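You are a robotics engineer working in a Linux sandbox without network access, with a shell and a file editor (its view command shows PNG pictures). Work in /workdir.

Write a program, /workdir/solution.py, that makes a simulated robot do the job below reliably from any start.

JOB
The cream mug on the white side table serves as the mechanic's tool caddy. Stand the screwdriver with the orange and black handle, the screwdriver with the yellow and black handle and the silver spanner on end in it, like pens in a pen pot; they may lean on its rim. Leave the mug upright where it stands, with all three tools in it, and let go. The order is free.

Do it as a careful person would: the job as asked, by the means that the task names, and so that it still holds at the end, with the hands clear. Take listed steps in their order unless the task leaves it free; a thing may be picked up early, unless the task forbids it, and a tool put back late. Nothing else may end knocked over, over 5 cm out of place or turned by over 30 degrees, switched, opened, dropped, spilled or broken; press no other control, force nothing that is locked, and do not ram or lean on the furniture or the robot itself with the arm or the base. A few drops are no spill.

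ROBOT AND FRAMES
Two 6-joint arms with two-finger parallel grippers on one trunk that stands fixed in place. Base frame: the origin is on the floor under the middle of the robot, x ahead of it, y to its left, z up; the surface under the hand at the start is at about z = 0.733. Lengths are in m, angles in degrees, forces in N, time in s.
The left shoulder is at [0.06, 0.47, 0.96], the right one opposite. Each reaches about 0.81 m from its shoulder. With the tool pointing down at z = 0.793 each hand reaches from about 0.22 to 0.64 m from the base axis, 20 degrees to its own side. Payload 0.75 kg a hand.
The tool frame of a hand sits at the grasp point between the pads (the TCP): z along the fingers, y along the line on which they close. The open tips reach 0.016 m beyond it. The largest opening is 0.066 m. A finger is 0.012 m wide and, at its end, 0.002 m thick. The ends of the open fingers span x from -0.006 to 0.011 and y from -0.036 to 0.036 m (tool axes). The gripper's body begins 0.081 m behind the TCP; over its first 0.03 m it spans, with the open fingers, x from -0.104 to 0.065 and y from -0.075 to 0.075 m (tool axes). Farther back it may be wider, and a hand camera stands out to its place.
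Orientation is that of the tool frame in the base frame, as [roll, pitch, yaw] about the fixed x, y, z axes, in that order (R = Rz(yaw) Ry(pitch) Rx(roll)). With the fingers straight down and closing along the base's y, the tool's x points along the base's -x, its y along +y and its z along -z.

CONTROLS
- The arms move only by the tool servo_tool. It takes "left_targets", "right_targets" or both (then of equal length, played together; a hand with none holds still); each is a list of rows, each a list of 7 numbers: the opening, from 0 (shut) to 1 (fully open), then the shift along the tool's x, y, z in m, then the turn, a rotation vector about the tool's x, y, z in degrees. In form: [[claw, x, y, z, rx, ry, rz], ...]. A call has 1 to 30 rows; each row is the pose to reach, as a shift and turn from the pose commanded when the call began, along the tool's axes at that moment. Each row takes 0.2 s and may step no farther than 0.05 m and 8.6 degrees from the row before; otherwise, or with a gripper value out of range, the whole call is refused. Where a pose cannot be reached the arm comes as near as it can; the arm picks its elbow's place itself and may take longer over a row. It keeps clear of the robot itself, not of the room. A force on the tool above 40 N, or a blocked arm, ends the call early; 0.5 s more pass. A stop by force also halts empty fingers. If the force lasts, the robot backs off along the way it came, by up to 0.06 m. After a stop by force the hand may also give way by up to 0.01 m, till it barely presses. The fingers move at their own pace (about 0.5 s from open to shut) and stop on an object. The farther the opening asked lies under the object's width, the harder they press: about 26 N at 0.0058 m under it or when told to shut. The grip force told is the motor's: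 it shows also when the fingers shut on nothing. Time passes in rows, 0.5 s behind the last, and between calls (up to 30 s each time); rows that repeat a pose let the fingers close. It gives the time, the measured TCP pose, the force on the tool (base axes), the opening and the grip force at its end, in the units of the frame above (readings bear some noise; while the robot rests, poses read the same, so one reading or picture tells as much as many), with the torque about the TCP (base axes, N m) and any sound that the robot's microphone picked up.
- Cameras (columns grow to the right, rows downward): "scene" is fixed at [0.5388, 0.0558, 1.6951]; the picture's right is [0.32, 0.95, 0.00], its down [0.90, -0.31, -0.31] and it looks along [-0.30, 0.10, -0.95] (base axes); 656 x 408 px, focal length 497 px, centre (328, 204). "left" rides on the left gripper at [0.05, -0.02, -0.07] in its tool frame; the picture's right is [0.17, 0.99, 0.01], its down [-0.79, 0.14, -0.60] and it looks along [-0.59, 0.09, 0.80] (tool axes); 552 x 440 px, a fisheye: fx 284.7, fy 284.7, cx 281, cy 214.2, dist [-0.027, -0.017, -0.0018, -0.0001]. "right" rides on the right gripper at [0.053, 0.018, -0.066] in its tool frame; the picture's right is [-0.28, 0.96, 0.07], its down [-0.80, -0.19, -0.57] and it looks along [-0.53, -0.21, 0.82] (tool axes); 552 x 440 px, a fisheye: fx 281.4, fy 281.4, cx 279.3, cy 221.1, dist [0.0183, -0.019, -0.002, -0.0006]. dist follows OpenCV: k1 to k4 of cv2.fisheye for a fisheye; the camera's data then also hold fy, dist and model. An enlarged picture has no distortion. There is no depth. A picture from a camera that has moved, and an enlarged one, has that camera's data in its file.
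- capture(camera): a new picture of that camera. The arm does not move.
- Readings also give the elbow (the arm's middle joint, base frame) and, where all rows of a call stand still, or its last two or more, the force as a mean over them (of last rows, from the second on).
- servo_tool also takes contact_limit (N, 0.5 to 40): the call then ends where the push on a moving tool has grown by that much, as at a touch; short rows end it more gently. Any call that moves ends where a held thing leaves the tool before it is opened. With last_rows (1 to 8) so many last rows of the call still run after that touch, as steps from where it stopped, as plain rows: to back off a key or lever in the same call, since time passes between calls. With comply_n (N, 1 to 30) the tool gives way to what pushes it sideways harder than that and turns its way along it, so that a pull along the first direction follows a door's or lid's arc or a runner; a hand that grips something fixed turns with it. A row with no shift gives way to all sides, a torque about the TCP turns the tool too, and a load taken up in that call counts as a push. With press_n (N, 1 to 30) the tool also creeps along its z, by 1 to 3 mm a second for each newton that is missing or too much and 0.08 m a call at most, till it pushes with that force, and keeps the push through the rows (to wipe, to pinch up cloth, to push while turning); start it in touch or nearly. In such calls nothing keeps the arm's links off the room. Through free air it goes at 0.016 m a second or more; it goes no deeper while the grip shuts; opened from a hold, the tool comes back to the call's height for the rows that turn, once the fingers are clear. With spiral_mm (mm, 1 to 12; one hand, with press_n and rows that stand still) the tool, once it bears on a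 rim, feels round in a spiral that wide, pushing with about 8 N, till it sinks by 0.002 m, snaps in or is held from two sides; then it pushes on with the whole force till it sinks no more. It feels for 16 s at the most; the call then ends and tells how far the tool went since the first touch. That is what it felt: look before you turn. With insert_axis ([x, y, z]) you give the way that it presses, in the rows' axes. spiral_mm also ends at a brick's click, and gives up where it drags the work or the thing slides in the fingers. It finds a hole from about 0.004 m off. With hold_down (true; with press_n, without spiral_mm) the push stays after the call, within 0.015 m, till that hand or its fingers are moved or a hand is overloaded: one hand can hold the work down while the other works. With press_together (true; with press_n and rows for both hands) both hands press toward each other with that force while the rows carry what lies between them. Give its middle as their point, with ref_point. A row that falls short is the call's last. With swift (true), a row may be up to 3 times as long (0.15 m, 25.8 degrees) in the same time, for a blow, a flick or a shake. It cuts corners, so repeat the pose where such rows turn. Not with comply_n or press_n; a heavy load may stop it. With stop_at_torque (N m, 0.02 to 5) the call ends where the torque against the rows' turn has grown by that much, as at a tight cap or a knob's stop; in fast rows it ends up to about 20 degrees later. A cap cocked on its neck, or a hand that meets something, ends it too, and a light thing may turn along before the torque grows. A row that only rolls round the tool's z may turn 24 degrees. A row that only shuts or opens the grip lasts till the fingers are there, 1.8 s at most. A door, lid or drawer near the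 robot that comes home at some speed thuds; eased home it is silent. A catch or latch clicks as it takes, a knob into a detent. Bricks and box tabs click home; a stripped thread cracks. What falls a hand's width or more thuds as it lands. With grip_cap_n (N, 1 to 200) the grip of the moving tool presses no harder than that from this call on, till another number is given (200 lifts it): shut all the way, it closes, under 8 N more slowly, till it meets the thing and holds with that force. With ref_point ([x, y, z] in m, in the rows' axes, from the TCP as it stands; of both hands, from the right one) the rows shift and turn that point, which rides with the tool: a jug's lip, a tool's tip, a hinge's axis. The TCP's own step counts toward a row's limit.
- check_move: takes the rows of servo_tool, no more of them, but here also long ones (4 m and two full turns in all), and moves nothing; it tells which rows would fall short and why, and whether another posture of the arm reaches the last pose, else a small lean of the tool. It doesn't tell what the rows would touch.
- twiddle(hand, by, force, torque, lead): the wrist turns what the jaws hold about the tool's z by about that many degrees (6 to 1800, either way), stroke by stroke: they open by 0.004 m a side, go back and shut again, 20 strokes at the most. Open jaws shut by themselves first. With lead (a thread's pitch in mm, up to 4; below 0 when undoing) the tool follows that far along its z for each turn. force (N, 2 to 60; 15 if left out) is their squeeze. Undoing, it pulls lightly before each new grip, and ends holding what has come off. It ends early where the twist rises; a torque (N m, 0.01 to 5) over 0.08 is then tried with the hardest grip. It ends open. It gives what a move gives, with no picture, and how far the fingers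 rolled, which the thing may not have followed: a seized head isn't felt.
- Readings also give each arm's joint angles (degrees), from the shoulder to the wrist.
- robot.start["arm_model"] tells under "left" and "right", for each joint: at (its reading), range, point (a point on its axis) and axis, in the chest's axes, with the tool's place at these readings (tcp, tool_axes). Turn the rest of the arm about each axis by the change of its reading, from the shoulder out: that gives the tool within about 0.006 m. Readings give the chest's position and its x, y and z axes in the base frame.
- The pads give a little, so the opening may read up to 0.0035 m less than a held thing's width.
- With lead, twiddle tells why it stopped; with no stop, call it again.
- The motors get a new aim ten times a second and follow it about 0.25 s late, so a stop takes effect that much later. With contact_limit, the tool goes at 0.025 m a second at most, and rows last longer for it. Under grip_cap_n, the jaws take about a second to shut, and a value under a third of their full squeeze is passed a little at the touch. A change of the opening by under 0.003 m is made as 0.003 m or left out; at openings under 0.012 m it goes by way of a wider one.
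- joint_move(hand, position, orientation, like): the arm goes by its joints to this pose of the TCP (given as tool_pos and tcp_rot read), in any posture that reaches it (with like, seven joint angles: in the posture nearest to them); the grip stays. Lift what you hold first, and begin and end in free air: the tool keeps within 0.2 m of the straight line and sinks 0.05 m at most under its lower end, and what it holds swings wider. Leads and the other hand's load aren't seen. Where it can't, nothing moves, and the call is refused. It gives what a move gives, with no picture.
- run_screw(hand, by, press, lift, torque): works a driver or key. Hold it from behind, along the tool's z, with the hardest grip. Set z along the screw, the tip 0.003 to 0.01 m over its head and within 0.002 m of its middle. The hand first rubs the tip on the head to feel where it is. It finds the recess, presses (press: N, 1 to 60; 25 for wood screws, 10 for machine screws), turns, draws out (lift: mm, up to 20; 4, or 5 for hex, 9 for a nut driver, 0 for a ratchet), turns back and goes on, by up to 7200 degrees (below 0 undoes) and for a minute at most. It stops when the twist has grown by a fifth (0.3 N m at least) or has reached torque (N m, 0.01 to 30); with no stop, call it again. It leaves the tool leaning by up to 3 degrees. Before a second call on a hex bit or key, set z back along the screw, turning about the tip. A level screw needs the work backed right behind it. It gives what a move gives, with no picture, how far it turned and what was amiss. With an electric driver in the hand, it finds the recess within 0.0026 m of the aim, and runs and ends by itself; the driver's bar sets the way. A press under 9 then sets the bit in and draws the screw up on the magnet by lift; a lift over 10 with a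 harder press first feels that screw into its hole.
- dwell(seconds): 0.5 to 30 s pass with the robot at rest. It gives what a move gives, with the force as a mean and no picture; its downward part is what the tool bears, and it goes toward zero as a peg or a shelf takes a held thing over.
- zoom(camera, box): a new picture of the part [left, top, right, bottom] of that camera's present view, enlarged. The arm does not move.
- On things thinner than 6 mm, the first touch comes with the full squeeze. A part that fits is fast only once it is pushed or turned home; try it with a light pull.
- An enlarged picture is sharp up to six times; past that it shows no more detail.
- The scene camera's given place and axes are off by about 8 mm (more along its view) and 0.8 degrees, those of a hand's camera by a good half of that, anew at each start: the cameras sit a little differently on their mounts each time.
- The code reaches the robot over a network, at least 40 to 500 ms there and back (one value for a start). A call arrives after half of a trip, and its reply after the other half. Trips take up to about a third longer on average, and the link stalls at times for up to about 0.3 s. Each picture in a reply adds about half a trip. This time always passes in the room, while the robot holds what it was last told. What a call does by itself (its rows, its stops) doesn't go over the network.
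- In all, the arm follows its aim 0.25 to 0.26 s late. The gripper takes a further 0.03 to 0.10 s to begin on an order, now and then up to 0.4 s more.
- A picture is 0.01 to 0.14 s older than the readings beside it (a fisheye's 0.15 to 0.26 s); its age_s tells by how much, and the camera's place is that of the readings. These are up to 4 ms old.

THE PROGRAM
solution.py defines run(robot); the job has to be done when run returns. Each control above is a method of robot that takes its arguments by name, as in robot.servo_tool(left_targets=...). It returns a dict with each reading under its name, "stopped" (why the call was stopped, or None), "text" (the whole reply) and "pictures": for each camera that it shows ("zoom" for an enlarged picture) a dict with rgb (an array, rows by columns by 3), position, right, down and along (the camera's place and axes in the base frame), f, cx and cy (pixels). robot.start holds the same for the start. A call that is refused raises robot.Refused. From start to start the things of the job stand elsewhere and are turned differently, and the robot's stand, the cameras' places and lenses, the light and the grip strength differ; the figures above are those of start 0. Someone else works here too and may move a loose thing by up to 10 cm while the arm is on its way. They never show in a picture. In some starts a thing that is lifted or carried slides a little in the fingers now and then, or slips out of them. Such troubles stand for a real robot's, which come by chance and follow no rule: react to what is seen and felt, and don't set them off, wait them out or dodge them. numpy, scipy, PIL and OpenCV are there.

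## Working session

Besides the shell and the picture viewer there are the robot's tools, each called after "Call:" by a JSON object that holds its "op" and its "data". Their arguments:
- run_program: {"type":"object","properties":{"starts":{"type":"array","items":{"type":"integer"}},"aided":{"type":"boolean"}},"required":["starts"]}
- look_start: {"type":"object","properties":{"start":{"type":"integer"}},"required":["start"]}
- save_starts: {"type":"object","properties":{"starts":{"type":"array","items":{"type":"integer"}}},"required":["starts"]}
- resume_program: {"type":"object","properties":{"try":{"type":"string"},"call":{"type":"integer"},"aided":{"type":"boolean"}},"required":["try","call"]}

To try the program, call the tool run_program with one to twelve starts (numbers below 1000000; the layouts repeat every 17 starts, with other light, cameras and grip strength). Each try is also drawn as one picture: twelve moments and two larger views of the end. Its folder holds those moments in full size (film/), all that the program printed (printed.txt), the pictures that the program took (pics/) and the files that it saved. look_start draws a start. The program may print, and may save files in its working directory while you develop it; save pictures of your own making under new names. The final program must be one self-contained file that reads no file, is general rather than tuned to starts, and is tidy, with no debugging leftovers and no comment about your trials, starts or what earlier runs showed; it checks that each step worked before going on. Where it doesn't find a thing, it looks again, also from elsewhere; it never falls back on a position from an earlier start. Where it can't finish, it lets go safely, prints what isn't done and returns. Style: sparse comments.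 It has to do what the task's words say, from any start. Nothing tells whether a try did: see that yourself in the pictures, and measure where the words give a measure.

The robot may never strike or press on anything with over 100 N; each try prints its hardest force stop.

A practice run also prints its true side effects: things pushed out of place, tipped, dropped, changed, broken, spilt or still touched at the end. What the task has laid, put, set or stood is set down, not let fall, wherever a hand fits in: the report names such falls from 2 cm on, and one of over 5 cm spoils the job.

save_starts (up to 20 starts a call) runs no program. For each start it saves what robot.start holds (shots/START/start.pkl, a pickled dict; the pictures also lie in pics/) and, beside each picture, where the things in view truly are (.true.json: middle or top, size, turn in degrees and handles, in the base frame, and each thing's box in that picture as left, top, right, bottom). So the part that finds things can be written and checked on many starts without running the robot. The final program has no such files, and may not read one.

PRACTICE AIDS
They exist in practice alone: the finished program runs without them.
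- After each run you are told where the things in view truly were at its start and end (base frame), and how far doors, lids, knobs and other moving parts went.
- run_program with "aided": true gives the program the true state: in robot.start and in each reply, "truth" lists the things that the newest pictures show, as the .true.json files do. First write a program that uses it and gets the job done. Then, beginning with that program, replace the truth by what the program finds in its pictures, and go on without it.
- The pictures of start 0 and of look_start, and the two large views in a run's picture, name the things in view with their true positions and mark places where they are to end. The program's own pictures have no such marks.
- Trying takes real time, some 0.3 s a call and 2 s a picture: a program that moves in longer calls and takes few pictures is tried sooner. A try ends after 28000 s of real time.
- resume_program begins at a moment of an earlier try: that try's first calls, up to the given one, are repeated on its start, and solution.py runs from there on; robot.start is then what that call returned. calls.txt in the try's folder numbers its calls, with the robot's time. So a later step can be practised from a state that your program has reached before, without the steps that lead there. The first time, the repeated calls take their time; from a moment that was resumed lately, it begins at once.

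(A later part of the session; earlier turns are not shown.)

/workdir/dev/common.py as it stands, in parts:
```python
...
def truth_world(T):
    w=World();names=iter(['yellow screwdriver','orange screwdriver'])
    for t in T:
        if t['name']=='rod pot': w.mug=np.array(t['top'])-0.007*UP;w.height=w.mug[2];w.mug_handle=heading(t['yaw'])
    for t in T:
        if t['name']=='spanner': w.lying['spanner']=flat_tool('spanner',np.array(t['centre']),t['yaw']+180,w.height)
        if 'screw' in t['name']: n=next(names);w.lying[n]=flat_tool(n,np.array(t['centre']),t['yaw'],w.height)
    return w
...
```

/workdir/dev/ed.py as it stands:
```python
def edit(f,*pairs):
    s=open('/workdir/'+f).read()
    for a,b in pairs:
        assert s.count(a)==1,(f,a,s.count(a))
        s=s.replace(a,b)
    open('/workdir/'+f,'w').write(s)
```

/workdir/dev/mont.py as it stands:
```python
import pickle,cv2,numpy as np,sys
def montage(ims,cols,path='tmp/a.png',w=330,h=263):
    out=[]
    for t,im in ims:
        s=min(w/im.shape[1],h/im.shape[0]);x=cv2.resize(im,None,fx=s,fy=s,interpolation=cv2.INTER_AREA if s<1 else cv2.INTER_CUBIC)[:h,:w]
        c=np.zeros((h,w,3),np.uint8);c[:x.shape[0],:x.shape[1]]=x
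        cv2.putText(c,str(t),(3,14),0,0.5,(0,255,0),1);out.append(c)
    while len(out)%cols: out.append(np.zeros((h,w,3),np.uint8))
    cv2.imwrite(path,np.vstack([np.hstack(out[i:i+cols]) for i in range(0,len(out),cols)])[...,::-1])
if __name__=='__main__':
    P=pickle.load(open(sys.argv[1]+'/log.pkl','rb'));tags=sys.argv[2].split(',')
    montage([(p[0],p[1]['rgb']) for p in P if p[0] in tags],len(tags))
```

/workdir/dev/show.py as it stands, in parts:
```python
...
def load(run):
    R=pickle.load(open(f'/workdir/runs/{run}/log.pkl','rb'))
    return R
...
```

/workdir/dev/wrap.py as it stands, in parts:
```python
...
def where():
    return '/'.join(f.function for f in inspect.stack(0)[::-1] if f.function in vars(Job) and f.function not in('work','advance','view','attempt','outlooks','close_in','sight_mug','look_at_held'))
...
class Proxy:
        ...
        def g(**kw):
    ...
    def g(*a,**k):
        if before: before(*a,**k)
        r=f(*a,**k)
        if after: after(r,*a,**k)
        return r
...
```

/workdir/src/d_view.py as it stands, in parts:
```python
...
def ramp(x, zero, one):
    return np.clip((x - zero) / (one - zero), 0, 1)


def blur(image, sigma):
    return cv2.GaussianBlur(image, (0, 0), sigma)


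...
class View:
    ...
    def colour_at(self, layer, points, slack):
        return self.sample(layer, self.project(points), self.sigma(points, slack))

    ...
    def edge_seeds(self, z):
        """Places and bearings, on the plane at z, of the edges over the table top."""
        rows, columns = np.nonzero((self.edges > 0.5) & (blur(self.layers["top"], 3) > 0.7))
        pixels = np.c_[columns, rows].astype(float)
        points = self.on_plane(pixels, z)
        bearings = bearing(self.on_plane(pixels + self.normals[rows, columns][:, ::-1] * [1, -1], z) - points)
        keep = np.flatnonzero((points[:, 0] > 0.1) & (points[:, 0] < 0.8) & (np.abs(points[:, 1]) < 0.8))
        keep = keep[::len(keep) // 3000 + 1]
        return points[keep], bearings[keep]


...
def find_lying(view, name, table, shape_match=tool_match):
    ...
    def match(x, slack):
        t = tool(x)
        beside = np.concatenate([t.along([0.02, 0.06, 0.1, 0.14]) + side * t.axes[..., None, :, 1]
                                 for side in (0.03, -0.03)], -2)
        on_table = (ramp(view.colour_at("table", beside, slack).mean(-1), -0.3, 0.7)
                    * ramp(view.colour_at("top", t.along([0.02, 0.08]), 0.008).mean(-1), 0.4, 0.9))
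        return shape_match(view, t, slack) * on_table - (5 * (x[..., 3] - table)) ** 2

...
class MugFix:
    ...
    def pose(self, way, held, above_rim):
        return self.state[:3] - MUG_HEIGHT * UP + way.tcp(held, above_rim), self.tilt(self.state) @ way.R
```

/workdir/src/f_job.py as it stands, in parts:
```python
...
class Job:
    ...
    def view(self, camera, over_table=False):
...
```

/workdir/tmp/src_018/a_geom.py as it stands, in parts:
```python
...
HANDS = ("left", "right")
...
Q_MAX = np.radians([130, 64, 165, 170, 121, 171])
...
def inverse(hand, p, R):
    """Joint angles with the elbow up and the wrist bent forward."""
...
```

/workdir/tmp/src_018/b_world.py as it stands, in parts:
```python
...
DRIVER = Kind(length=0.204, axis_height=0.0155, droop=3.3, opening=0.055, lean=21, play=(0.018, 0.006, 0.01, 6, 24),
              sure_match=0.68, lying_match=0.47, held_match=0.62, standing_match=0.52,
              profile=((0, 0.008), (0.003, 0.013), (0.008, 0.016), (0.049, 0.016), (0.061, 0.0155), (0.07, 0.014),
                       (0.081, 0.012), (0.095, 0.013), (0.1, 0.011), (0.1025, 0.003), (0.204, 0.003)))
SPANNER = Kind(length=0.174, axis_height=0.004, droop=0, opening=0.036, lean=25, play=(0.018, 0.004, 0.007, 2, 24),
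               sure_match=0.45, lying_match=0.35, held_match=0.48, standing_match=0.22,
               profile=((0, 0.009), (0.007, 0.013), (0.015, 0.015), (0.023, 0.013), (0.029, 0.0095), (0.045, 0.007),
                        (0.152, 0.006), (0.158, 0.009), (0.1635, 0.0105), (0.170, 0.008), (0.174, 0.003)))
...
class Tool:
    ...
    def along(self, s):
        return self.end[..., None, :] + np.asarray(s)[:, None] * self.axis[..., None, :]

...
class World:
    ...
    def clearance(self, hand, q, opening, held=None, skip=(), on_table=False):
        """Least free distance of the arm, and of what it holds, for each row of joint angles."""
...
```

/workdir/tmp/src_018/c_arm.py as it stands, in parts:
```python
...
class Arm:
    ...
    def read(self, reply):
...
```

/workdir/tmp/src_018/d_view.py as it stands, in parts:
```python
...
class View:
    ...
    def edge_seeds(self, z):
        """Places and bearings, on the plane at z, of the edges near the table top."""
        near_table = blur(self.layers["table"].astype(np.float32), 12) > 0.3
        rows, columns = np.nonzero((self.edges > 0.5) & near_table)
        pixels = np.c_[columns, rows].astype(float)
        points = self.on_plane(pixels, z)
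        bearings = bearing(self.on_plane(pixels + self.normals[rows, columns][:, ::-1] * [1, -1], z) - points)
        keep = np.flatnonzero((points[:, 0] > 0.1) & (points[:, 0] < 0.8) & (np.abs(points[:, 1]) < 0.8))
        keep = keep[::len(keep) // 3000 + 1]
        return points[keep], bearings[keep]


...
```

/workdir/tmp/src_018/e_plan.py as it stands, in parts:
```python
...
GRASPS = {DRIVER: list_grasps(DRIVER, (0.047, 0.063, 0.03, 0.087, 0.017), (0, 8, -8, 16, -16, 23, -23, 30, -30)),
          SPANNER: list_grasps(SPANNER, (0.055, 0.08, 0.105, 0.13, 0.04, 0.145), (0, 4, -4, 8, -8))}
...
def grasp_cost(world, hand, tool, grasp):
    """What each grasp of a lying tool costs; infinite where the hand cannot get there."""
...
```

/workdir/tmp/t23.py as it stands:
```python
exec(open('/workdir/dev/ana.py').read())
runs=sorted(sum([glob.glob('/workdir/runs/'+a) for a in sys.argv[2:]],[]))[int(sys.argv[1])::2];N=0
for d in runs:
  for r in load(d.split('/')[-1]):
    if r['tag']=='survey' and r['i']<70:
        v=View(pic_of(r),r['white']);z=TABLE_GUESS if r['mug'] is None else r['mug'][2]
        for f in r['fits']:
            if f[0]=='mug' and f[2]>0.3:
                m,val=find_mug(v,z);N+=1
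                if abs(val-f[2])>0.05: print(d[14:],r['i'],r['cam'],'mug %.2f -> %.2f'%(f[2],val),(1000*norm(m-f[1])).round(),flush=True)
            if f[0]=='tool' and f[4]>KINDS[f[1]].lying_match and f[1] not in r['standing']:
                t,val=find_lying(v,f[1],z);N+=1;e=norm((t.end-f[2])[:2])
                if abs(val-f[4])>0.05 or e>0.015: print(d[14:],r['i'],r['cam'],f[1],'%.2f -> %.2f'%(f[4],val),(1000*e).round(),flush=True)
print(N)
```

View /workdir/tmp/a.png

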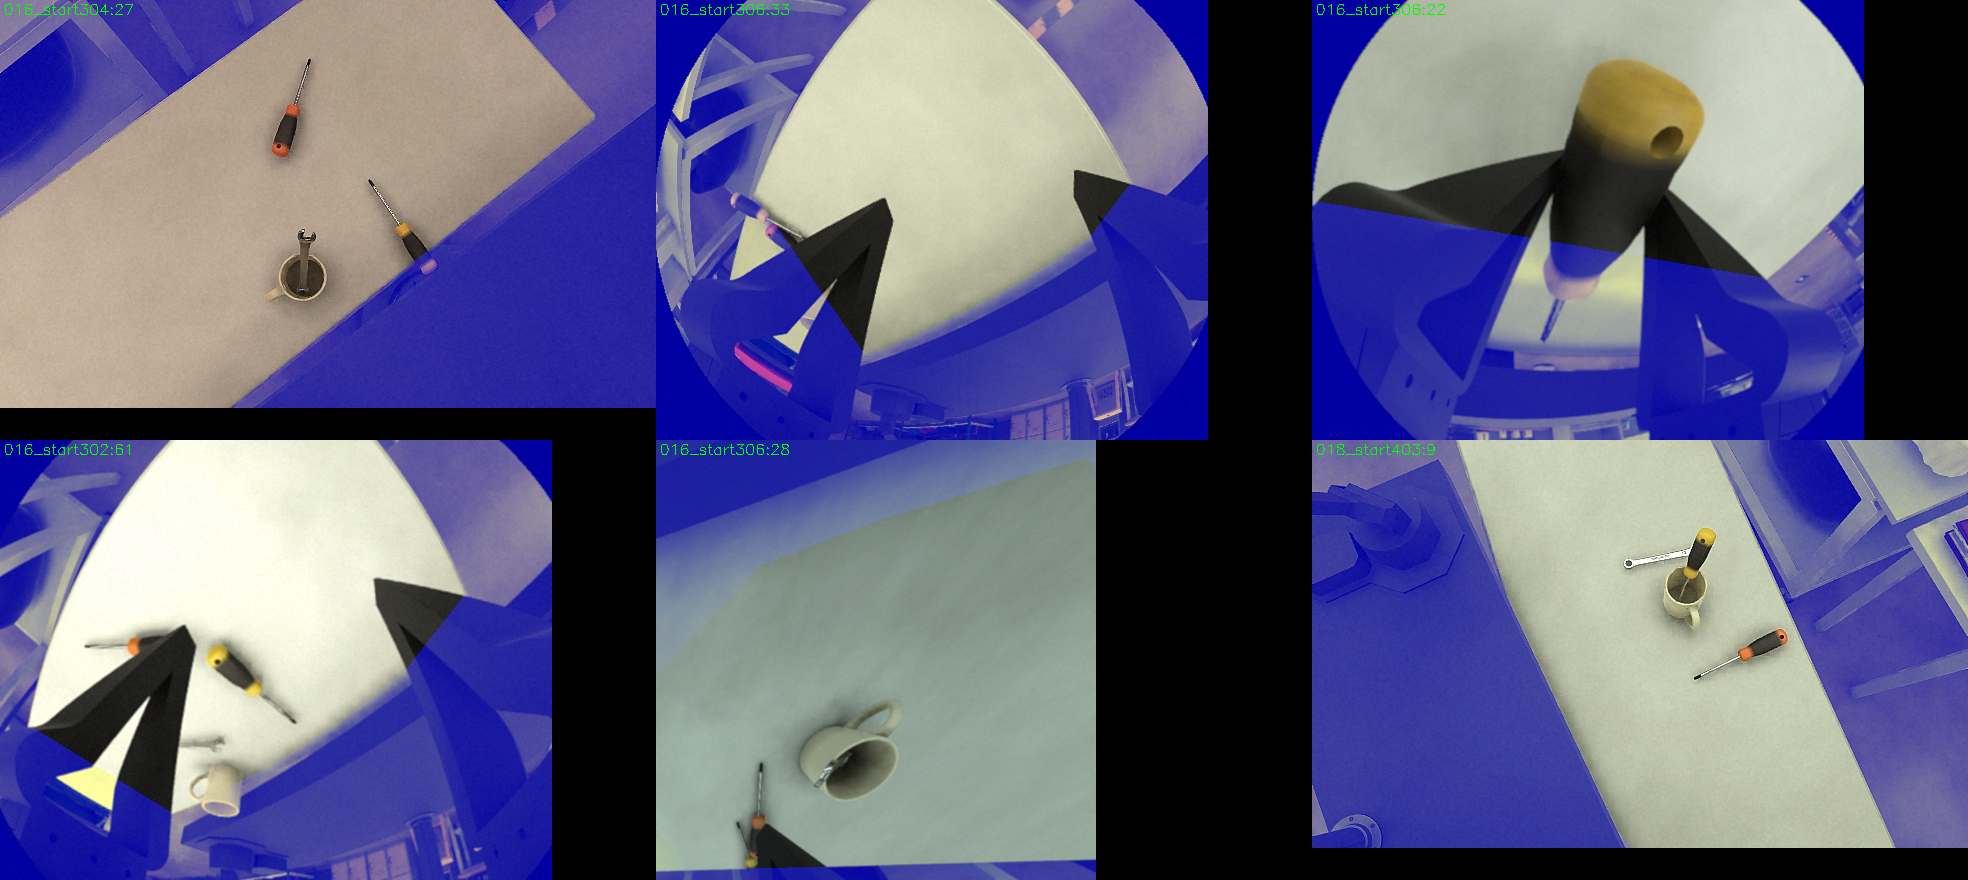

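```bash
cd /workdir && python - <<'E'
exec(open('dev/ed.py').read())
edit('src/d_view.py',
('''        rows, columns = np.nonzero((self.edges > 0.5) & (blur(self.layers["top"], 3) > 0.7))
''','''        near_table = blur(self.layers["table"].astype(np.float32), 12) > 0.3
        rows, columns = np.nonzero((self.edges > 0.5) & near_table)
'''),
("of the edges over the table top.","of the edges near the table top."),
('''        on_table = (ramp(view.colour_at("table", beside, slack).mean(-1), -0.3, 0.7)
                    * ramp(view.colour_at("top", t.along([0.02, 0.08]), 0.008).mean(-1), 0.4, 0.9))
''','''        on_table = ramp(view.colour_at("table", beside, slack).mean(-1), -0.3, 0.7)
        if t.kind is SPANNER:
            on_table *= ramp(view.colour_at("top", t.along([0.06, 0.1]), 0.008).mean(-1), 0.4, 0.9)
'''))
E
dev/build.sh dev
(timeout 560 python tmp/t23.py 0 '016_start30[2-7]' '018_start40[0-5]' > tmp/o0.txt & timeout 560 python tmp/t23.py 1 '016_start30[2-7]' '018_start40[0-5]' > tmp/o1.txt; wait); cat tmp/o0.txt tmp/o1.txt; cat dev/t_seq.py; sed -n 1,200p dev/common.py | grep -n "def truth_world" -A16
```

```text
1447 lines
016_start302 61 right spanner 0.36 -> 0.30 615.0
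016_start302 68 left spanner 0.35 -> 0.33 23.0
166
018_start403 0 scene spanner 0.49 -> 0.63 140.0
018_start403 9 scene spanner 0.49 -> 0.34 309.0
018_start403 13 scene spanner 0.49 -> 0.35 313.0
018_start403 17 scene spanner 0.50 -> 0.32 306.0
018_start403 21 scene spanner 0.49 -> 0.35 146.0
018_start403 25 scene spanner 0.50 -> 0.38 140.0
018_start403 27 scene spanner 0.50 -> 0.37 139.0
018_start403 29 scene spanner 0.49 -> 0.34 302.0
018_start403 31 scene spanner 0.50 -> 0.35 137.0
018_start403 33 scene spanner 0.49 -> 0.36 139.0
018_start403 35 scene spanner 0.49 -> 0.36 146.0
168
exec(open('/workdir/dev/held.py').read())
from types import SimpleNamespace as NS
H=held_records(sys.argv[1].split(','));n=0
for k,r in enumerate(H):
    f=r['fits'][0]
    if not (k+1<len(H) and H[k+1]['tag']=='insert' and H[k+1]['i']==r['i']+1 and (k==0 or H[k-1]['i']!=r['i']-1)): continue
    n+=1
    if n%2!=int(sys.argv[2]): continue
    A=r['arm'];held=Tool(f[1],f[5],f[6]).seen_from(A['p'],A['R']);o=r['run'][9:].rjust(2)+' '+f[1][:3];st=0.047 if held.kind is DRIVER else 0.055
    R=load(r['run']);i=r['i'];fix=MugFix(r['mug'])
    while i==r['i'] or R[i]['tag']=='insert':
        q=R[i];A=q['arm'];v=View(pic_of(q),q['white']);v.mask_finger(A['p'],A['R'],A['width'])
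        t,s=refit_tool(v,held.carried_to(A['p'],A['R']),st,held.kind.play,[0.03,0.06,0.06,0.06,0.1],False);held=t.seen_from(A['p'],A['R']);o+=' | %.2f'%s
        if 0<i-r['i']<4: o+=' ' if fix.look(v,A['p']) else 'X'
        pot=[t for t in q['truth'] or [] if t['name']=='rod pot'];th=q['truth'] and true_held(q);L=held.kind.length
        if i-r['i']>1:
            o+=' off%2.0f'%(fix.off_axis(NS(p=A['p'],R=A['R'],held=held))*1e3)
            if pot and th:
                true=th[0]+L*th[1]-(np.array(pot[0]['top'])+MUG_DEPTH*UP)-(L>0.2)*0.01*np.hypot(*th[1][:2])*UP
                e=A['p']+fix.tilt(fix.state).T@A['R']@held.tip-fix.state[:3]-true
                o+=' true%2.0f err%2.0f z%3.0f'%(norm(true[:2])*1e3,norm(e[:2])*1e3,e[2]*1e3)
        i+=1
    print(o)
6:def truth_world(T):
7-    w=World();names=iter(['yellow screwdriver','orange screwdriver'])
8-    for t in T:
9-        if t['name']=='rod pot': w.mug=np.array(t['top'])-0.007*UP;w.height=w.mug[2];w.mug_handle=heading(t['yaw'])
10-    for t in T:
11-        if t['name']=='spanner': w.lying['spanner']=flat_tool('spanner',np.array(t['centre']),t['yaw']+180,w.height)
12-        if 'screw' in t['name']: n=next(names);w.lying[n]=flat_tool(n,np.array(t['centre']),t['yaw'],w.height)
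13-    return w
14-def dots(im,v,P,c=(0,255,0),r=1):
15-    for u in v.project(P).reshape(-1,2):
16-        if np.abs(u).max()<5000: cv2.circle(im,tuple(np.round(u*4).astype(int)),r*4,c,-1,cv2.LINE_AA,2)
17-def draw_tool(im,v,t,c=(0,255,0),r=1):
18-    if t.kind is SPANNER: dots(im,v,t.end+np.vstack([SPANNER_BODY[0],SPANNER_HOLE[0],SPANNER_JAW[0]])@t.axes.T,c,r)
19-    else:
20-        s=np.linspace(0,0.204,35);sd=unit(np.cross(t.axis,v.eye-t.end))
21-        for k in (1,-1): dots(im,v,t.along(s)+k*DRIVER.radius(s)[:,None]*sd,c,r)
22-def draw_mug(im,v,m,c=(0,255,0),r=1): dots(im,v,m+0.094*UP+MUG_INNER*RIM,c,r)
```

```bash
cd /workdir && cat > tmp/t25.py <<'E'
exec(open('/workdir/dev/common.py').read())
def desc(g):
    z=g.R[:,2];return 's%.3f %s pitch %.0f roll %.0f sw %.0f'%(g.station,'A' if g.R[0,0]<0 else 'B',np.degrees(np.arcsin(z[0])),np.degrees(np.arctan2(z[1],-z[2])),np.degrees(np.arcsin(g.R[0,1])))
for i,n in ((2,'yellow'),(10,'orange'),(11,'orange'),(12,'orange'),(7,'yellow')):
  for lim in (64,67):
    Q_MAX[1]=np.radians(lim);print('layout',i,lim)
    w=truth_world(json.load(open(f'shots/{i}/pics/000_scene.true.json'))['things']);t=w.lying[n+' screwdriver'];G=GRASPS[DRIVER]
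    C=np.array([grasp_cost(w,h,t,G) for h in HANDS])
    for s in np.unique(G.station):
        c=np.where(G.station==s,C,np.inf);h,k=np.unravel_index(c.argmin(),c.shape)
        if np.isfinite(c.min()):
            q=inverse(HANDS[h],*G[k].pose(t));print('   ',HANDS[h],desc(G[k]),'%.1f'%c.min(),np.degrees(q).round(),'clear %.0f'%(1000*w.clearance(HANDS[h],q,0.055,skip=[t.name],on_table=True)))
E
python tmp/t25.py
```

```text
layout 2 64
    left s0.017 B pitch -24 roll -8 sw -0 4.4 [-56.  38. 103. -28.  58. 159.] clear 14
    left s0.030 B pitch -24 roll 0 sw -0 2.5 [-58.  42.  96. -21.  64. 149.] clear 24
    left s0.047 A pitch -24 roll -8 sw 0 1.8 [-54.  41.  97. -27.  61. -21.] clear 26
    left s0.063 A pitch -13 roll -8 sw 0 1.6 [-55.  37. 102. -22.  50. -25.] clear 23
    left s0.087 A pitch -3 roll 0 sw 0 1.2 [-59.  38.  99.  -6.  47. -41.] clear 28
layout 2 67
    left s0.017 B pitch -24 roll -8 sw -0 4.4 [-56.  38. 103. -28.  58. 159.] clear 14
    left s0.030 B pitch -24 roll 0 sw -0 2.5 [-58.  42.  96. -21.  64. 149.] clear 24
    left s0.047 A pitch -24 roll -8 sw 0 1.8 [-54.  41.  97. -27.  61. -21.] clear 26
    left s0.063 A pitch -13 roll -8 sw 0 1.6 [-55.  37. 102. -22.  50. -25.] clear 23
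    left s0.087 A pitch -3 roll 0 sw 0 1.2 [-59.  38.  99.  -6.  47. -41.] clear 28
layout 10 64
    left s0.017 A pitch -35 roll 16 sw 0 6.3 [-40.  64.  54.  -5.  21. 162.] clear 25
    left s0.030 B pitch -35 roll 8 sw -0 5.0 [-43.  62.  57.  15.  23. -34.] clear 32
    left s0.047 A pitch -24 roll 8 sw 0 3.6 [-42.  64.  49.   3.  39. 158.] clear 49
    left s0.063 A pitch -24 roll 8 sw 0 3.1 [-43.  60.  57.   4.  35. 156.] clear 48
    left s0.087 A pitch -24 roll 8 sw 0 3.0 [-44.  56.  67.   5.  29. 154.] clear 47
layout 10 67
    left s0.017 B pitch -35 roll 8 sw -0 5.3 [-43.  65.  50.  13.  27. -31.] clear 32
    left s0.030 B pitch -35 roll 8 sw -0 4.4 [-43.  62.  57.  15.  23. -34.] clear 32
    left s0.047 A pitch -24 roll 8 sw 0 2.9 [-42.  64.  49.   3.  39. 158.] clear 49
    left s0.063 A pitch -24 roll 8 sw 0 2.6 [-43.  60.  57.   4.  35. 156.] clear 48
    left s0.087 A pitch -24 roll 0 sw 0 2.6 [-46.  58.  62.  18.  36. 145.] clear 44
layout 11 64
    left s0.017 A pitch 23 roll 16 sw 0 3.0 [-42.  60.  55. -11.  42.  65.] clear 44
    left s0.030 A pitch 32 roll 16 sw 0 3.0 [-40.  60.  58. -26.  37.  79.] clear 42
    right s0.047 A pitch -24 roll 8 sw 0 3.0 [ 41.  62.  53.  19.  41. 123.] clear 44
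    right s0.063 A pitch -24 roll 8 sw 0 2.9 [ 40.  59.  59.  21.  39. 120.] clear 39
    right s0.087 A pitch -13 roll 8 sw 0 2.8 [ 41.  59.  55.   7.  48. 132.] clear 37
layout 11 67
    left s0.017 A pitch 23 roll 16 sw 0 2.5 [-42.  60.  55. -11.  42.  65.] clear 44
    left s0.030 A pitch 32 roll 16 sw 0 2.5 [-40.  60.  58. -26.  37.  79.] clear 42
    right s0.047 A pitch -24 roll 8 sw 0 2.4 [ 41.  62.  53.  19.  41. 123.] clear 44
    right s0.063 A pitch -24 roll 8 sw 0 2.4 [ 40.  59.  59.  21.  39. 120.] clear 39
    right s0.087 A pitch -13 roll 8 sw 0 2.3 [ 41.  59.  55.   7.  48. 132.] clear 37
layout 12 64
    right s0.030 B pitch -43 roll -23 sw -14 10.5 [ 46.  64.  56. -58.  23. 123.] clear 27
    right s0.047 B pitch -35 roll -23 sw -0 6.8 [ 45.  63.  55. -33.  23.  78.] clear 38
    right s0.063 A pitch -24 roll -23 sw 0 5.9 [  43.   63.   50.   -6.   31. -128.] clear 48
    right s0.087 A pitch -24 roll -16 sw 0 5.2 [  46.   63.   50.  -15.   38. -120.] clear 42
layout 12 67
    right s0.017 A pitch -35 roll -30 sw 0 9.2 [  41.   66.   50.  -20.   18. -113.] clear 25
    right s0.030 B pitch -35 roll -23 sw -0 7.3 [ 43.  66.  49. -28.  26.  72.] clear 39
    right s0.047 A pitch -24 roll -23 sw 0 5.6 [  42.   67.   43.   -4.   35. -130.] clear 49
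    right s0.063 A pitch -24 roll -23 sw 0 5.2 [  43.   63.   50.   -6.   31. -128.] clear 48
    right s0.087 A pitch -24 roll -16 sw 0 4.5 [  46.   63.   50.  -15.   38. -120.] clear 42
layout 7 64
    left s0.017 A pitch 4 roll 23 sw 0 4.9 [ -60.   44.   87.  -19.   65. -131.] clear 12
    left s0.030 A pitch 4 roll 23 sw 0 4.3 [ -59.   42.   90.  -19.   64. -130.] clear 14
    left s0.047 A pitch 4 roll 23 sw 0 3.5 [ -58.   41.   94.  -19.   62. -128.] clear 16
    left s0.063 A pitch 4 roll 23 sw 0 3.6 [ -57.   39.   98.  -19.   61. -126.] clear 18
    left s0.087 A pitch 4 roll 23 sw 0 3.9 [ -55.   37.  103.  -19.   58. -124.] clear 21
layout 7 67
    left s0.017 A pitch 4 roll 23 sw 0 4.9 [ -60.   44.   87.  -19.   65. -131.] clear 12
    left s0.030 A pitch 4 roll 23 sw 0 4.3 [ -59.   42.   90.  -19.   64. -130.] clear 14
    left s0.047 A pitch 4 roll 23 sw 0 3.5 [ -58.   41.   94.  -19.   62. -128.] clear 16
    left s0.063 A pitch 4 roll 23 sw 0 3.6 [ -57.   39.   98.  -19.   61. -126.] clear 18
    left s0.087 A pitch 4 roll 23 sw 0 3.9 [ -55.   37.  103.  -19.   58. -124.] clear 21
```

```bash
cd /workdir && wc -l src/*.py && cat src/e_plan.py
```

```text
  106 src/a_geom.py
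  180 src/b_world.py
  152 src/c_arm.py
  444 src/d_view.py
  189 src/e_plan.py
  280 src/f_job.py
 1351 total
# ---------------------------------------------------------------- plans

LOOKS = (0.12, 0.02, -0.04)


@dataclass
class Grasp:
    """A pose of the hand in a lying tool's axes, with the fingertips on the table. May be a batch."""
    station: np.ndarray
    p: np.ndarray
    R: np.ndarray
    back: np.ndarray
    cost: np.ndarray
    direct: np.ndarray

    def __getitem__(self, i):
        return Grasp(*(part[i] for part in vars(self).values()))

    def pose(self, tool, above=0.0):
        return tool.end + apply(tool.axes, self.p + above * self.back), tool.axes @ self.R


def list_grasps(kind, stations, rolls):
    """The direct ones suit the mug: the tip will hang down, in sight of the hand's camera."""
    pitches, swings = (11, 4, 17, 23, 32, 39, 45, -3, -13, -24, -35, -43), (0, 180, 20, -20, 160, 200)
    station, pitch, roll, swing = np.transpose(list(itertools.product(stations, pitches, rolls, swings)))
    R = turn(X, roll) @ turn(Y, -pitch) @ turn(UP, swing) @ FINGERS_DOWN
    depth = ((R @ fingertips(kind.opening).T)[:, 2].min(1) + kind.axis_height) / -R[:, 2, 2]
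    cost = ((pitch - 11) / 30) ** 2 + (roll / max(rolls) * 2) ** 2 + 0.5 * (swing > 90) + 2 * (swing % 180 != 0)
    direct = (swing == 0) & (station == stations[0]) & (pitch > 0) & (pitch < 20) & (np.abs(roll) < 0.7 * max(rolls))
    return Grasp(station, station[:, None] * X + depth[:, None] * R[..., 2], R, turn(X, roll)[..., 2],
                 cost + 25 * np.abs(station - stations[0]), direct)


GRASPS = {DRIVER: list_grasps(DRIVER, (0.047, 0.063, 0.03, 0.087, 0.017), (0, 8, -8, 16, -16, 23, -23, 30, -30)),
          SPANNER: list_grasps(SPANNER, (0.055, 0.08, 0.105, 0.13, 0.04, 0.145), (0, 4, -4, 8, -8))}
DIRECT = {kind: grasps[grasps.direct] for kind, grasps in GRASPS.items()}


def shortfall(value, enough, least):
    """0 from enough upward, rising to 1 at least, and infinite below that."""
    return np.where(value < least, np.inf, np.maximum((enough - value) / (enough - least), 0) ** 2)


def grasp_cost(world, hand, tool, grasp):
    """What each grasp of a lying tool costs; infinite where the hand cannot get there."""
    q = np.stack([inverse(hand, *grasp.pose(tool, above)) for above in (0, 0.04, 0.08)], -2)
    cost = grasp.cost + 2 * shortfall(joint_margin(q).min(-1), 14, 0)
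    cost = np.where(np.ptp(q, axis=-2).max(-1) < 1, cost, np.inf)
    able = np.isfinite(cost)
    to_fixed, to_all = (world.clearance(hand, q[able], tool.kind.opening, skip=skip, on_table=True).min(-1)
                        for skip in (list(world.lying), [tool.name]))
    cost[able] += np.where(to_fixed > 0.005, 3 * (np.maximum(0.03 - to_all, 0) / 0.023) ** 2, np.inf)
    return cost


def best_grasp(world, hand, tool, grasps):
    cost = grasp_cost(world, hand, tool, grasps)
    return grasps[world.choose(cost)], cost.min()


def plan_place(world, hand, tool, grasp, taker):
    """A free place on the table where hand can lay the tool and taker can best pick it up, and its cost."""
    x, y, yaw = np.mgrid[0.23:0.58:0.03, -0.3:0.56:0.035, -180:180:15].reshape(3, -1)
    places = flat_tool(tool.name, np.c_[x, y, 0 * x] + (tool.kind.length / 2 - 0.05) * heading(yaw), yaw, world.height)
    cost = 3 * shortfall(world.room_for(places), 0.065, 0.03) + grasp_cost(world, hand, places, grasp)
    places, cost = places[np.isfinite(cost)], cost[np.isfinite(cost)]
    if not len(cost):
        return None, np.inf
    swing = inverse(hand, *grasp.pose(places)) - inverse(hand, *grasp.pose(tool))
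    later = grasp_cost(world, taker, places[:, None], DIRECT[tool.kind]).min(1)
    nearer = 6 + 10 * norm(places.at(0.05)[:, :2] - [0.34, 0.2 * SIDE[taker]])
    cost += np.minimum(later, nearer) + 0.1 * np.abs(swing).max(1) + norm(places.at(0.1) - tool.at(0.1))
    return places[world.choose(cost)], cost.min()


def plan_relay(world, tool, taker):
    """The cost, hand and grasp for moving a tool to a better place."""
    options = []
    for hand in HANDS:
        grasps = GRASPS[tool.kind]
        cost = grasp_cost(world, hand, tool, grasps)
        for camera_side in (grasps.R[:, 0, 0] < 0, grasps.R[:, 0, 0] > 0):
            i = world.choose(np.where(camera_side, cost, np.inf))
            if camera_side[i] and np.isfinite(cost[i]):
                options.append((cost[i] + plan_place(world, hand, tool, grasps[i], taker)[1], hand, grasps[i]))
    return min(options, key=lambda o: o[0], default=(np.inf, None, None))


@dataclass
class Insertion:
    """A way into the mug: the hand's axes, the way the tool leans, and the tip's place halfway and on the floor."""
    R: np.ndarray
    lean: np.ndarray
    halfway: np.ndarray
    foot: np.ndarray

    def tip(self, above_rim):
        """The tip's place, from the mug's base."""
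        a, b = (np.interp(above_rim, (-MUG_DEPTH, LOOKS[2], LOOKS[1]), share) for share in ((0, 1, 0.13), (1, 0, 0)))
        return a * self.halfway + b * self.foot + (MUG_HEIGHT + above_rim) * UP

    def tcp(self, held, above_rim):
        return self.tip(above_rim) - apply(self.R, held.tip)

    def aside(self):
        """The step of the opened fingers that hands the leaning tool over to the rim."""
        across = self.R[..., 1]
        return 0.014 * (across * self.lean).sum(-1, keepdims=True) * across

    def outcome(self, name, mug):
        rest = (MUG_INNER - KINDS[name].radius(0.095)) * self.lean + MUG_HEIGHT * UP
        return leaning_tool(name, mug + 1.15 * self.foot + MUG_FLOOR * UP, mug + rest)


def frame(first, second):
    second = unit(second - (second * first).sum(-1, keepdims=True) * first)
    return np.stack([first, second, np.cross(first, second)], -1)


def plan_insertion(world, hand, held):
    """The best way into the mug for a tool held like this, and its cost."""
    sways = range(-90, 91, 15) if held.kind is DRIVER else range(-45, 46, 15)
    azimuth, sway, skew = np.transpose(list(itertools.product(range(-180, 180, 10), sways, range(-54, 55, 27))))
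    lean, tilt = heading(azimuth + sway), np.radians(held.kind.lean)
    R = frame(-np.cos(tilt) * UP - np.sin(tilt) * lean, heading(azimuth)) @ frame(held.axis, UP).T
    ways = Insertion(R, lean, -0.02 * heading(azimuth + sway + skew), -0.026 * heading(azimuth + sway + skew / 3))

    p = np.stack([world.mug + ways.tcp(held, above) for above in (*LOOKS, -0.065, -MUG_DEPTH)], 1)
    centres, radii = held.carried_to(p, R[:, None]).balls(40)
    leaving = np.stack([p[:, -1] + ways.aside() - back * R[..., 2] for back in (0, 0.06)], 1)
    q = inverse(hand, np.concatenate([p, leaving], 1), R[:, None])
    cost = 3 * shortfall(joint_margin(q).min(1), 22, 3) + np.where(np.ptp(q, axis=1).max(1) < 1.2, 0, np.inf)
    cost += 3 * shortfall(world.clearance(hand, q, 0.05, skip=["mug", *world.standing]).min(1), 0.06, 0.02)
    cost += 12 * shortfall(world.clearance(hand, q, 0.05, skip=["mug"]).min(1), 0.03, -0.01)
    tips = np.stack([world.mug + ways.tip(above) for above in np.linspace(LOOKS[1], -MUG_DEPTH, 15)], 1)
    for other in world.standing.values():
        cost += 4 * shortfall((other.distance(centres) - radii).min((1, 2)), 0.008, -0.04)
        # A tip that lands on the spanner's flat slides down it and shoves the mug.
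        cost += (20 if other.kind is SPANNER else 3) * shortfall(other.distance(tips).min(1), 0.014, -0.02)
    cost += 0.6 * (sway / max(sways)) ** 2 + (skew / 90) ** 2
    for other in world.lying.values():
        if other.name != held.name:
            cost += 3 * shortfall(norm((world.mug + 0.075 * lean - other.at(0.05))[:, :2]), 0.16, 0)
    i = world.choose(cost)
    return Insertion(R[i], lean[i], ways.halfway[i], ways.foot[i]), cost.min()


def plan_step(world, tool, relays):
    """The hand and grasp for a lying tool, and the hand that it is first to be laid ready for, if any."""
    usual = tool.seen_from(*DIRECT[tool.kind][0].pose(tool))
    into_mug = {hand: plan_insertion(world, hand, usual)[1] for hand in HANDS}
    grasps = {hand: best_grasp(world, hand, tool, DIRECT[tool.kind]) for hand in HANDS}
    taker = min(HANDS, key=lambda hand: into_mug[hand] + min(grasps[hand][1], 1.5 + 2 * relays))
    if not np.isfinite(into_mug[taker]):
        return None
    grasp, cost = grasps[taker]
    if cost > 2 + 2 * relays:
        relay_cost, hand, relay_grasp = plan_relay(world, tool, taker)
        if relay_cost < cost:
            return hand, relay_grasp, taker
    return (taker, grasp, None) if np.isfinite(cost) else None


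def plan_hover(world, hand, tool, grasp):
    """Joint angles above a grasp from which the hand's camera sees the whole tool, if there is room for that."""
    p, R = grasp.pose(tool, 0.08)
    shift = (tool.seen_from(p, R).at(tool.kind.length / 2)[0] + 0.04) * R[:, 0] * [1, 1, 0]
    part, rise = np.transpose(list(itertools.product((1, 0.5, 0), np.arange(0, 0.13, 0.02))))
    q = inverse(hand, p + part[:, None] * shift + rise[:, None] * UP, R)
    room = np.minimum(world.clearance(hand, q, FULL_OPENING, skip=[tool.name]), 0.04)
    margin = np.minimum(joint_margin(q), 20)
    able = (margin > -3) & (np.abs(q - inverse(hand, p, R)).max(1) < 1)
    return q[np.where(able, room + 0.001 * margin + 0.01 * part - 0.05 * rise, -1).argmax()]


def plan_sightings(world, arm, p, R):
    """Joint angles near a pose above the mug that show it to the camera: between the fingers, then past them."""
    rim = world.mug + MUG_HEIGHT * UP
    roll = bearing((p - rim) @ R) - 0.9 * bearing(arm.camera)
    between = inverse(arm.hand, p, R @ turn(UP, roll + np.array([0, 6, -6])))

    nodded = R @ turn(Y, np.arange(-60, 1, 5))
    eye, ray = p + nodded @ arm.camera, nodded @ [-0.3, -0.25 * SIDE[arm.hand], 1]
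    shift = rim - eye - ray * (rim - eye)[:, 2:] / np.minimum(ray[:, 2:], -0.1)
    past = inverse(arm.hand, p + shift, nodded)
    cost = (10 * norm(shift) + shortfall(joint_margin(past), 10, 0)
            + shortfall(world.clearance(arm.hand, past, arm.width, arm.held), 0.03, 0.005))
    return [*between, past[cost.argmin()]] if np.isfinite(cost.min()) else between
```

```bash
cd /workdir && cat src/f_job.py
```

```text
# ---------------------------------------------------------------- the job

OUTLOOKS = ((0.33, 0.4, 0), (0.35, 0.12, -25), (0.47, 0.25, -150))


def check(stopped):
    if stopped:
        raise Setback(stopped)


class Job:
    def __init__(self, robot):
        self.robot, self.world = robot, World()
        self.arms = {hand: Arm(robot, hand) for hand in HANDS}
        self.whites, self.glimpses = {}, {}
        self.seen_in_mug = set()
        self.attempts = dict.fromkeys(KINDS, 0)
        self.relays = dict.fromkeys(KINDS, 0)
        self.pushes = 0

    def view(self, camera, over_table=False):
        picture = self.robot.capture(camera=camera)["pictures"][camera]
        view = View(picture, None if over_table else self.whites[camera])
        self.whites[camera] = view.white
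        if camera in self.arms:
            self.arms[camera].place_camera(view)
        else:
            view.move(self.world.scene_error)
        return view

    def close_up(self, camera, view, middle, radius):
        half = np.minimum(radius * view.focal[0] / norm(middle - view.eye), view.size / 2)
        centre = np.clip(view.project(middle), half, view.size - half)
        box = [int(v) for v in (*(centre - half), *(centre + half))]
        near = View(self.robot.zoom(camera=camera, box=box)["pictures"]["zoom"], view.white)
        near.move(view.moved)
        return near

    def park(self, but=None):
        for arm in self.arms.values():
            if arm is not but and np.abs(arm.q - arm.parking).max() > 0.15:
                check(arm.follow(route(self.world, arm, arm.parking)))

    def travel(self, arm, q):
        self.park(but=arm)
        if arm.held is None:
            arm.opening = FULL_OPENING
        check(arm.follow(route(self.world, arm, q)))

    def outlooks(self):
        """Views of the table: the scene camera's, then the hands' from several places."""
        self.world.overview = self.view("scene", over_table=True)
        yield "scene", self.world.overview
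        for hand, (x, y, yaw) in itertools.product(HANDS, OUTLOOKS):
            p = np.array([x, SIDE[hand] * y, self.world.height + 0.28])
            self.travel(self.arms[hand], inverse(hand, p, turn(UP, SIDE[hand] * yaw) @ FINGERS_DOWN))
            yield hand, self.view(hand, over_table=True)

    def survey(self):
        """Find the mug and each tool, on the table or in the mug."""
        world = self.world
        self.park()
        missing, world.lying, self.seen_in_mug = ["mug", *KINDS], {}, set()
        self.glimpses = {name: [] for name in KINDS}
        for camera, view in self.outlooks():
            mug, match = find_mug(view, world.height)
            near = self.close_up(camera, view, mug + 0.11 * UP, 0.125) if match > 0.3 else None
            if near and "mug" in missing:
                rim = view.on_plane(view.project(mug + MUG_HEIGHT * UP), world.height + MUG_HEIGHT)
                world.mug, world.mug_handle = rim - MUG_HEIGHT * UP, find_handle(near, mug)
                missing.remove("mug")
            missing = [name for name in missing if name == "mug" or not self.locate(name, view, near, mug)]
            if not missing:
                return
            if camera == "scene" and missing == ["spanner"] and self.pushes < 3:
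                self.flatten_spanner()
        if "mug" in missing:
            raise Setback("the mug is not seen standing upright")
        for name in filter(self.glimpses.get, missing):
            matches, places = zip(*self.glimpses[name])
            world.lay(places[world.choose(-5 * np.array(matches))])

    def locate(self, name, view, near, mug):
        world, kind = self.world, KINDS[name]
        lying, on_table = find_lying(view, name, world.height)
        standing, in_mug = find_standing(near, name, mug) if near else (None, 0)
        if on_table > max(kind.sure_match + 0.03 * np.clip(world.setbacks - 1, 0, 4), in_mug):
            world.lay(lying)
            return True
        if on_table > max(kind.lying_match, in_mug):
            self.glimpses[name].append((on_table, lying))
        # To a hand's camera the edge of a finger can pass for the spanner.
        if in_mug > kind.sure_match and (kind is DRIVER or view is world.overview):
            world.standing[name] = standing.shifted(world.mug - mug)
        if in_mug > kind.standing_match and name in world.standing:
            self.seen_in_mug.add(name)
        return name in self.seen_in_mug

    def flatten_spanner(self):
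        """If the spanner rests on its narrow side, push it over with a finger."""
        tool, match = find_lying(self.world.overview, "spanner", self.world.height, strip_match)
        step = match > 0.82 and plan_step(self.world, tool, 0)
        if not step:
            return
        arm, grasp = self.arms[step[0]], step[1]
        self.pushes += 1
        self.travel(arm, inverse(arm.hand, *grasp.pose(tool, 0.07)))
        arm.way_out = arm.p, arm.R
        check(arm.line(*grasp.pose(tool, 0.025)))
        arm.press(-UP, 3, 15)
        check(arm.line(arm.p + 0.01 * UP))
        arm.opening = 0.03
        check(arm.line(arm.p + 0.03 * np.sign((arm.p - self.world.mug) @ arm.R[:, 1]) * arm.R[:, 1]))
        arm.way_out = arm.p + 0.06 * UP, arm.R
        raise Setback("the spanner had to be pushed flat")

    def close_in(self, arm, tool, grasp):
        """Bring the open fingers just over a lying tool in two looks; returns it as seen, and levelled."""
        self.travel(arm, plan_hover(self.world, arm.hand, tool, grasp))
        thickness, cost = 2 * tool.kind.axis_height, grasp_cost(self.world, arm.hand, tool, grasp)
        for first, reach, above in ((True, [0.045, 0.045, 0.025, 10, 7], 0.022 + 0.7 * thickness),
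                                    (False, [0.014, 0.014, 0.012, 5, 7], 0.011 + 0.6 * thickness)):
            view = self.view(arm.hand, over_table=first)
            seen, match = refit_tool(view, tool, grasp.station, reach, [0.02, 0.02, 0.1, 0.02, 0.05], True)
            moved = norm(seen.at(grasp.station) - tool.at(grasp.station)) > 0.035 and not self.world.setbacks
            tool = seen.turned_to(turn(UP, bearing(seen.axis)) @ turn(Y, tool.kind.droop), grasp.station)
            if match < tool.kind.lying_match or (moved and grasp_cost(self.world, arm.hand, tool, grasp) > cost + 1):
                raise Setback(f"the {tool.name} is not where it was")
            arm.opening = FULL_OPENING if first else tool.kind.opening
            arm.way_out = grasp.pose(tool, 0.07)
            level = (arm.p - grasp.pose(tool)[0])[2] - 0.015
            if level > 0.06:
                check(arm.line(*grasp.pose(tool, level)))
            check(arm.line(*grasp.pose(tool, above)))
        return seen, tool

    def pick(self, arm, expected, grasp):
        world, name = self.world, expected.name
        seen, tool = self.close_in(arm, expected, grasp)
        up = tool.axes @ grasp.back
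        arm.line(*grasp.pose(tool, 0.011), speed=0.04)
        arm.press(-up, 3, 12)
        if (arm.p - grasp.pose(tool)[0]) @ up > 0.015:
            raise Setback(f"the fingers did not get round the {name}")
        table = arm.p[2] + (fingertips(arm.width) @ arm.R[2]).min()
        arm.grip(0.0, rows=5)
        if not 0.7 < arm.width / (2 * tool.kind.radius(grasp.station)) < 1.35:
            raise Setback(f"the fingers missed the {name}")

        # The pads have centred the tool and squared it up.
        held = seen.seen_from(arm.p, arm.R)
        held = held.turned_to(frame(unit(held.axis * [1, 0, 1]), np.sign(held.axes[1, 1]) * Y), grasp.station)
        arm.held, arm.grasp = held.shifted(-held.end[1] * Y), grasp
        del world.lying[name]
        drift = np.clip(0.5 * (tool.at(grasp.station) - expected.at(grasp.station)), -0.015, 0.015)
        world.correct(np.r_[drift[:2], np.clip(table - world.height, -0.012, 0.012)])

        overhang = PLATE_FRONT + 0.025 - min(tool.end[0], tool.tip[0])
        if overhang > 0:
            check(arm.line(arm.p + 0.012 * UP))
            check(arm.line(arm.p + overhang * X))
        check(arm.line(arm.p + 0.04 * UP))
        arm.way_out = None

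    def look_at_held(self, arm):
        """See how the tool now lies in the fingers; returns the view."""
        view, held = self.view(arm.hand), arm.held.carried_to(arm.p, arm.R)
        view.mask_finger(arm.p, arm.R, arm.width)
        seen, match = refit_tool(view, held, arm.grasp.station, held.kind.play, [0.03, 0.06, 0.06, 0.06, 0.1], False)
        if match < held.kind.held_match - 0.01 * self.world.setbacks:
            raise Setback(f"the {held.name} lies askew in the fingers")
        arm.held = seen.seen_from(arm.p, arm.R)
        return view

    def lay_down(self, arm, taker):
        world, grasp = self.world, arm.grasp
        place, _ = plan_place(world, arm.hand, arm.held.carried_to(arm.p, arm.R), grasp, taker)
        if place is None:
            raise Setback("there is no room on the table")
        self.travel(arm, inverse(arm.hand, *grasp.pose(place, 0.06)))
        arm.way_out = grasp.pose(place, 0.06)
        check(arm.line(*grasp.pose(place, 0.015)))
        arm.press(-UP, 3, 12)
        arm.grip(place.kind.opening)
        arm.held, world.lying[place.name] = None, place
        self.withdraw(arm)

    def sight_mug(self, arm, way):
        fix = MugFix(self.world.mug)
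        for q in plan_sightings(self.world, arm, *fix.pose(way, arm.held, LOOKS[0])):
            self.travel(arm, q)
            if fix.look(self.look_at_held(arm), arm.p):
                return fix
        raise Setback("the mug is not where it was")

    def insert(self, arm):
        world, name = self.world, arm.held.name
        self.look_at_held(arm)
        way, cost = plan_insertion(world, arm.hand, arm.held)
        if not np.isfinite(cost):
            raise Setback("the mug is out of reach")
        fix = self.sight_mug(arm, way)
        arm.way_out = fix.pose(way, arm.held, LOOKS[0] - 0.01)
        check(arm.line(*arm.way_out))
        for above in LOOKS[1:]:
            check(arm.line(*fix.pose(way, arm.held, above), speed=0.05))
            if not fix.look(self.look_at_held(arm), arm.p) or (above < 0 and fix.off_axis(arm) > MUG_RADIUS):
                raise Setback(f"the mug is not under the {name}")
            check(arm.line(*fix.pose(way, arm.held, above - 0.006), speed=0.04))
        check(arm.line(*fix.pose(way, arm.held, 0.012 - MUG_DEPTH), speed=0.03))
        check(arm.press(-UP, 3.5, 10))
        self.look_at_held(arm)
        if fix.off_axis(arm) > MUG_RADIUS + 0.005 or (arm.p - fix.pose(way, arm.held, -MUG_DEPTH)[0])[2] > 0.025:
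            raise Setback(f"the {name} did not reach the mug's floor")
        arm.grip(min(arm.width + 0.03, FULL_OPENING), rows=8)
        arm.held, world.standing[name] = None, way.outcome(name, world.mug)
        arm.way_out = arm.p + way.aside() - 0.06 * arm.R[:, 2], arm.R
        check(arm.line(arm.p + way.aside(), speed=0.02))
        self.withdraw(arm)

    def withdraw(self, arm):
        way_out, arm.way_out = arm.way_out, None
        if way_out:
            if arm.held is None and arm.opening == 0:
                arm.grip(min(arm.width + 0.03, FULL_OPENING))
            check(arm.line(*way_out, speed=0.05))

    def free_hands(self):
        for arm in self.arms.values():
            self.withdraw(arm)
            if arm.held is not None:
                self.lay_down(arm, arm.hand)

    def advance(self):
        """Put the next tool into the mug, or move it to where it can be picked up for that."""
        world = self.world
        for name in sorted(world.lying, key=lambda name: (self.attempts[name] // 5, list(KINDS).index(name))):
            step = plan_step(world, world.lying[name], self.relays[name])
            if step is None:
                continue
            hand, grasp, taker = step
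            self.attempts[name] += 1
            self.pick(self.arms[hand], world.lying[name], grasp)
            if taker:
                self.lay_down(self.arms[hand], taker)
                self.relays[name] += 1
            else:
                self.relays[name] = 0
                self.insert(self.arms[hand])
                world.setbacks = 0
            return
        raise Setback("no further tool is within reach")

    def attempt(self, step):
        try:
            step()
        except (Setback, self.robot.Refused) as trouble:
            print("Setback:", trouble)
            self.world.setbacks += 1
            return False
        return True

    def work(self):
        vain_searches = 0
        while self.world.setbacks < 10 and vain_searches < 2:
            if self.attempt(self.free_hands) and self.attempt(self.survey):
                if len(self.seen_in_mug) == len(KINDS) or sum(self.attempts.values()) > 24:
                    break
                if self.world.lying:
                    self.attempt(self.advance)
                else:
                    vain_searches += 1
        for step in (self.free_hands, self.park):
            any(self.attempt(step) for _ in range(3))
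        left = [name for name in KINDS if name not in self.seen_in_mug]
        print("Not done: not seen in the mug: " + ", ".join(left) if left else "All three tools stand in the mug.")


def run(robot):
    Job(robot).work()
```

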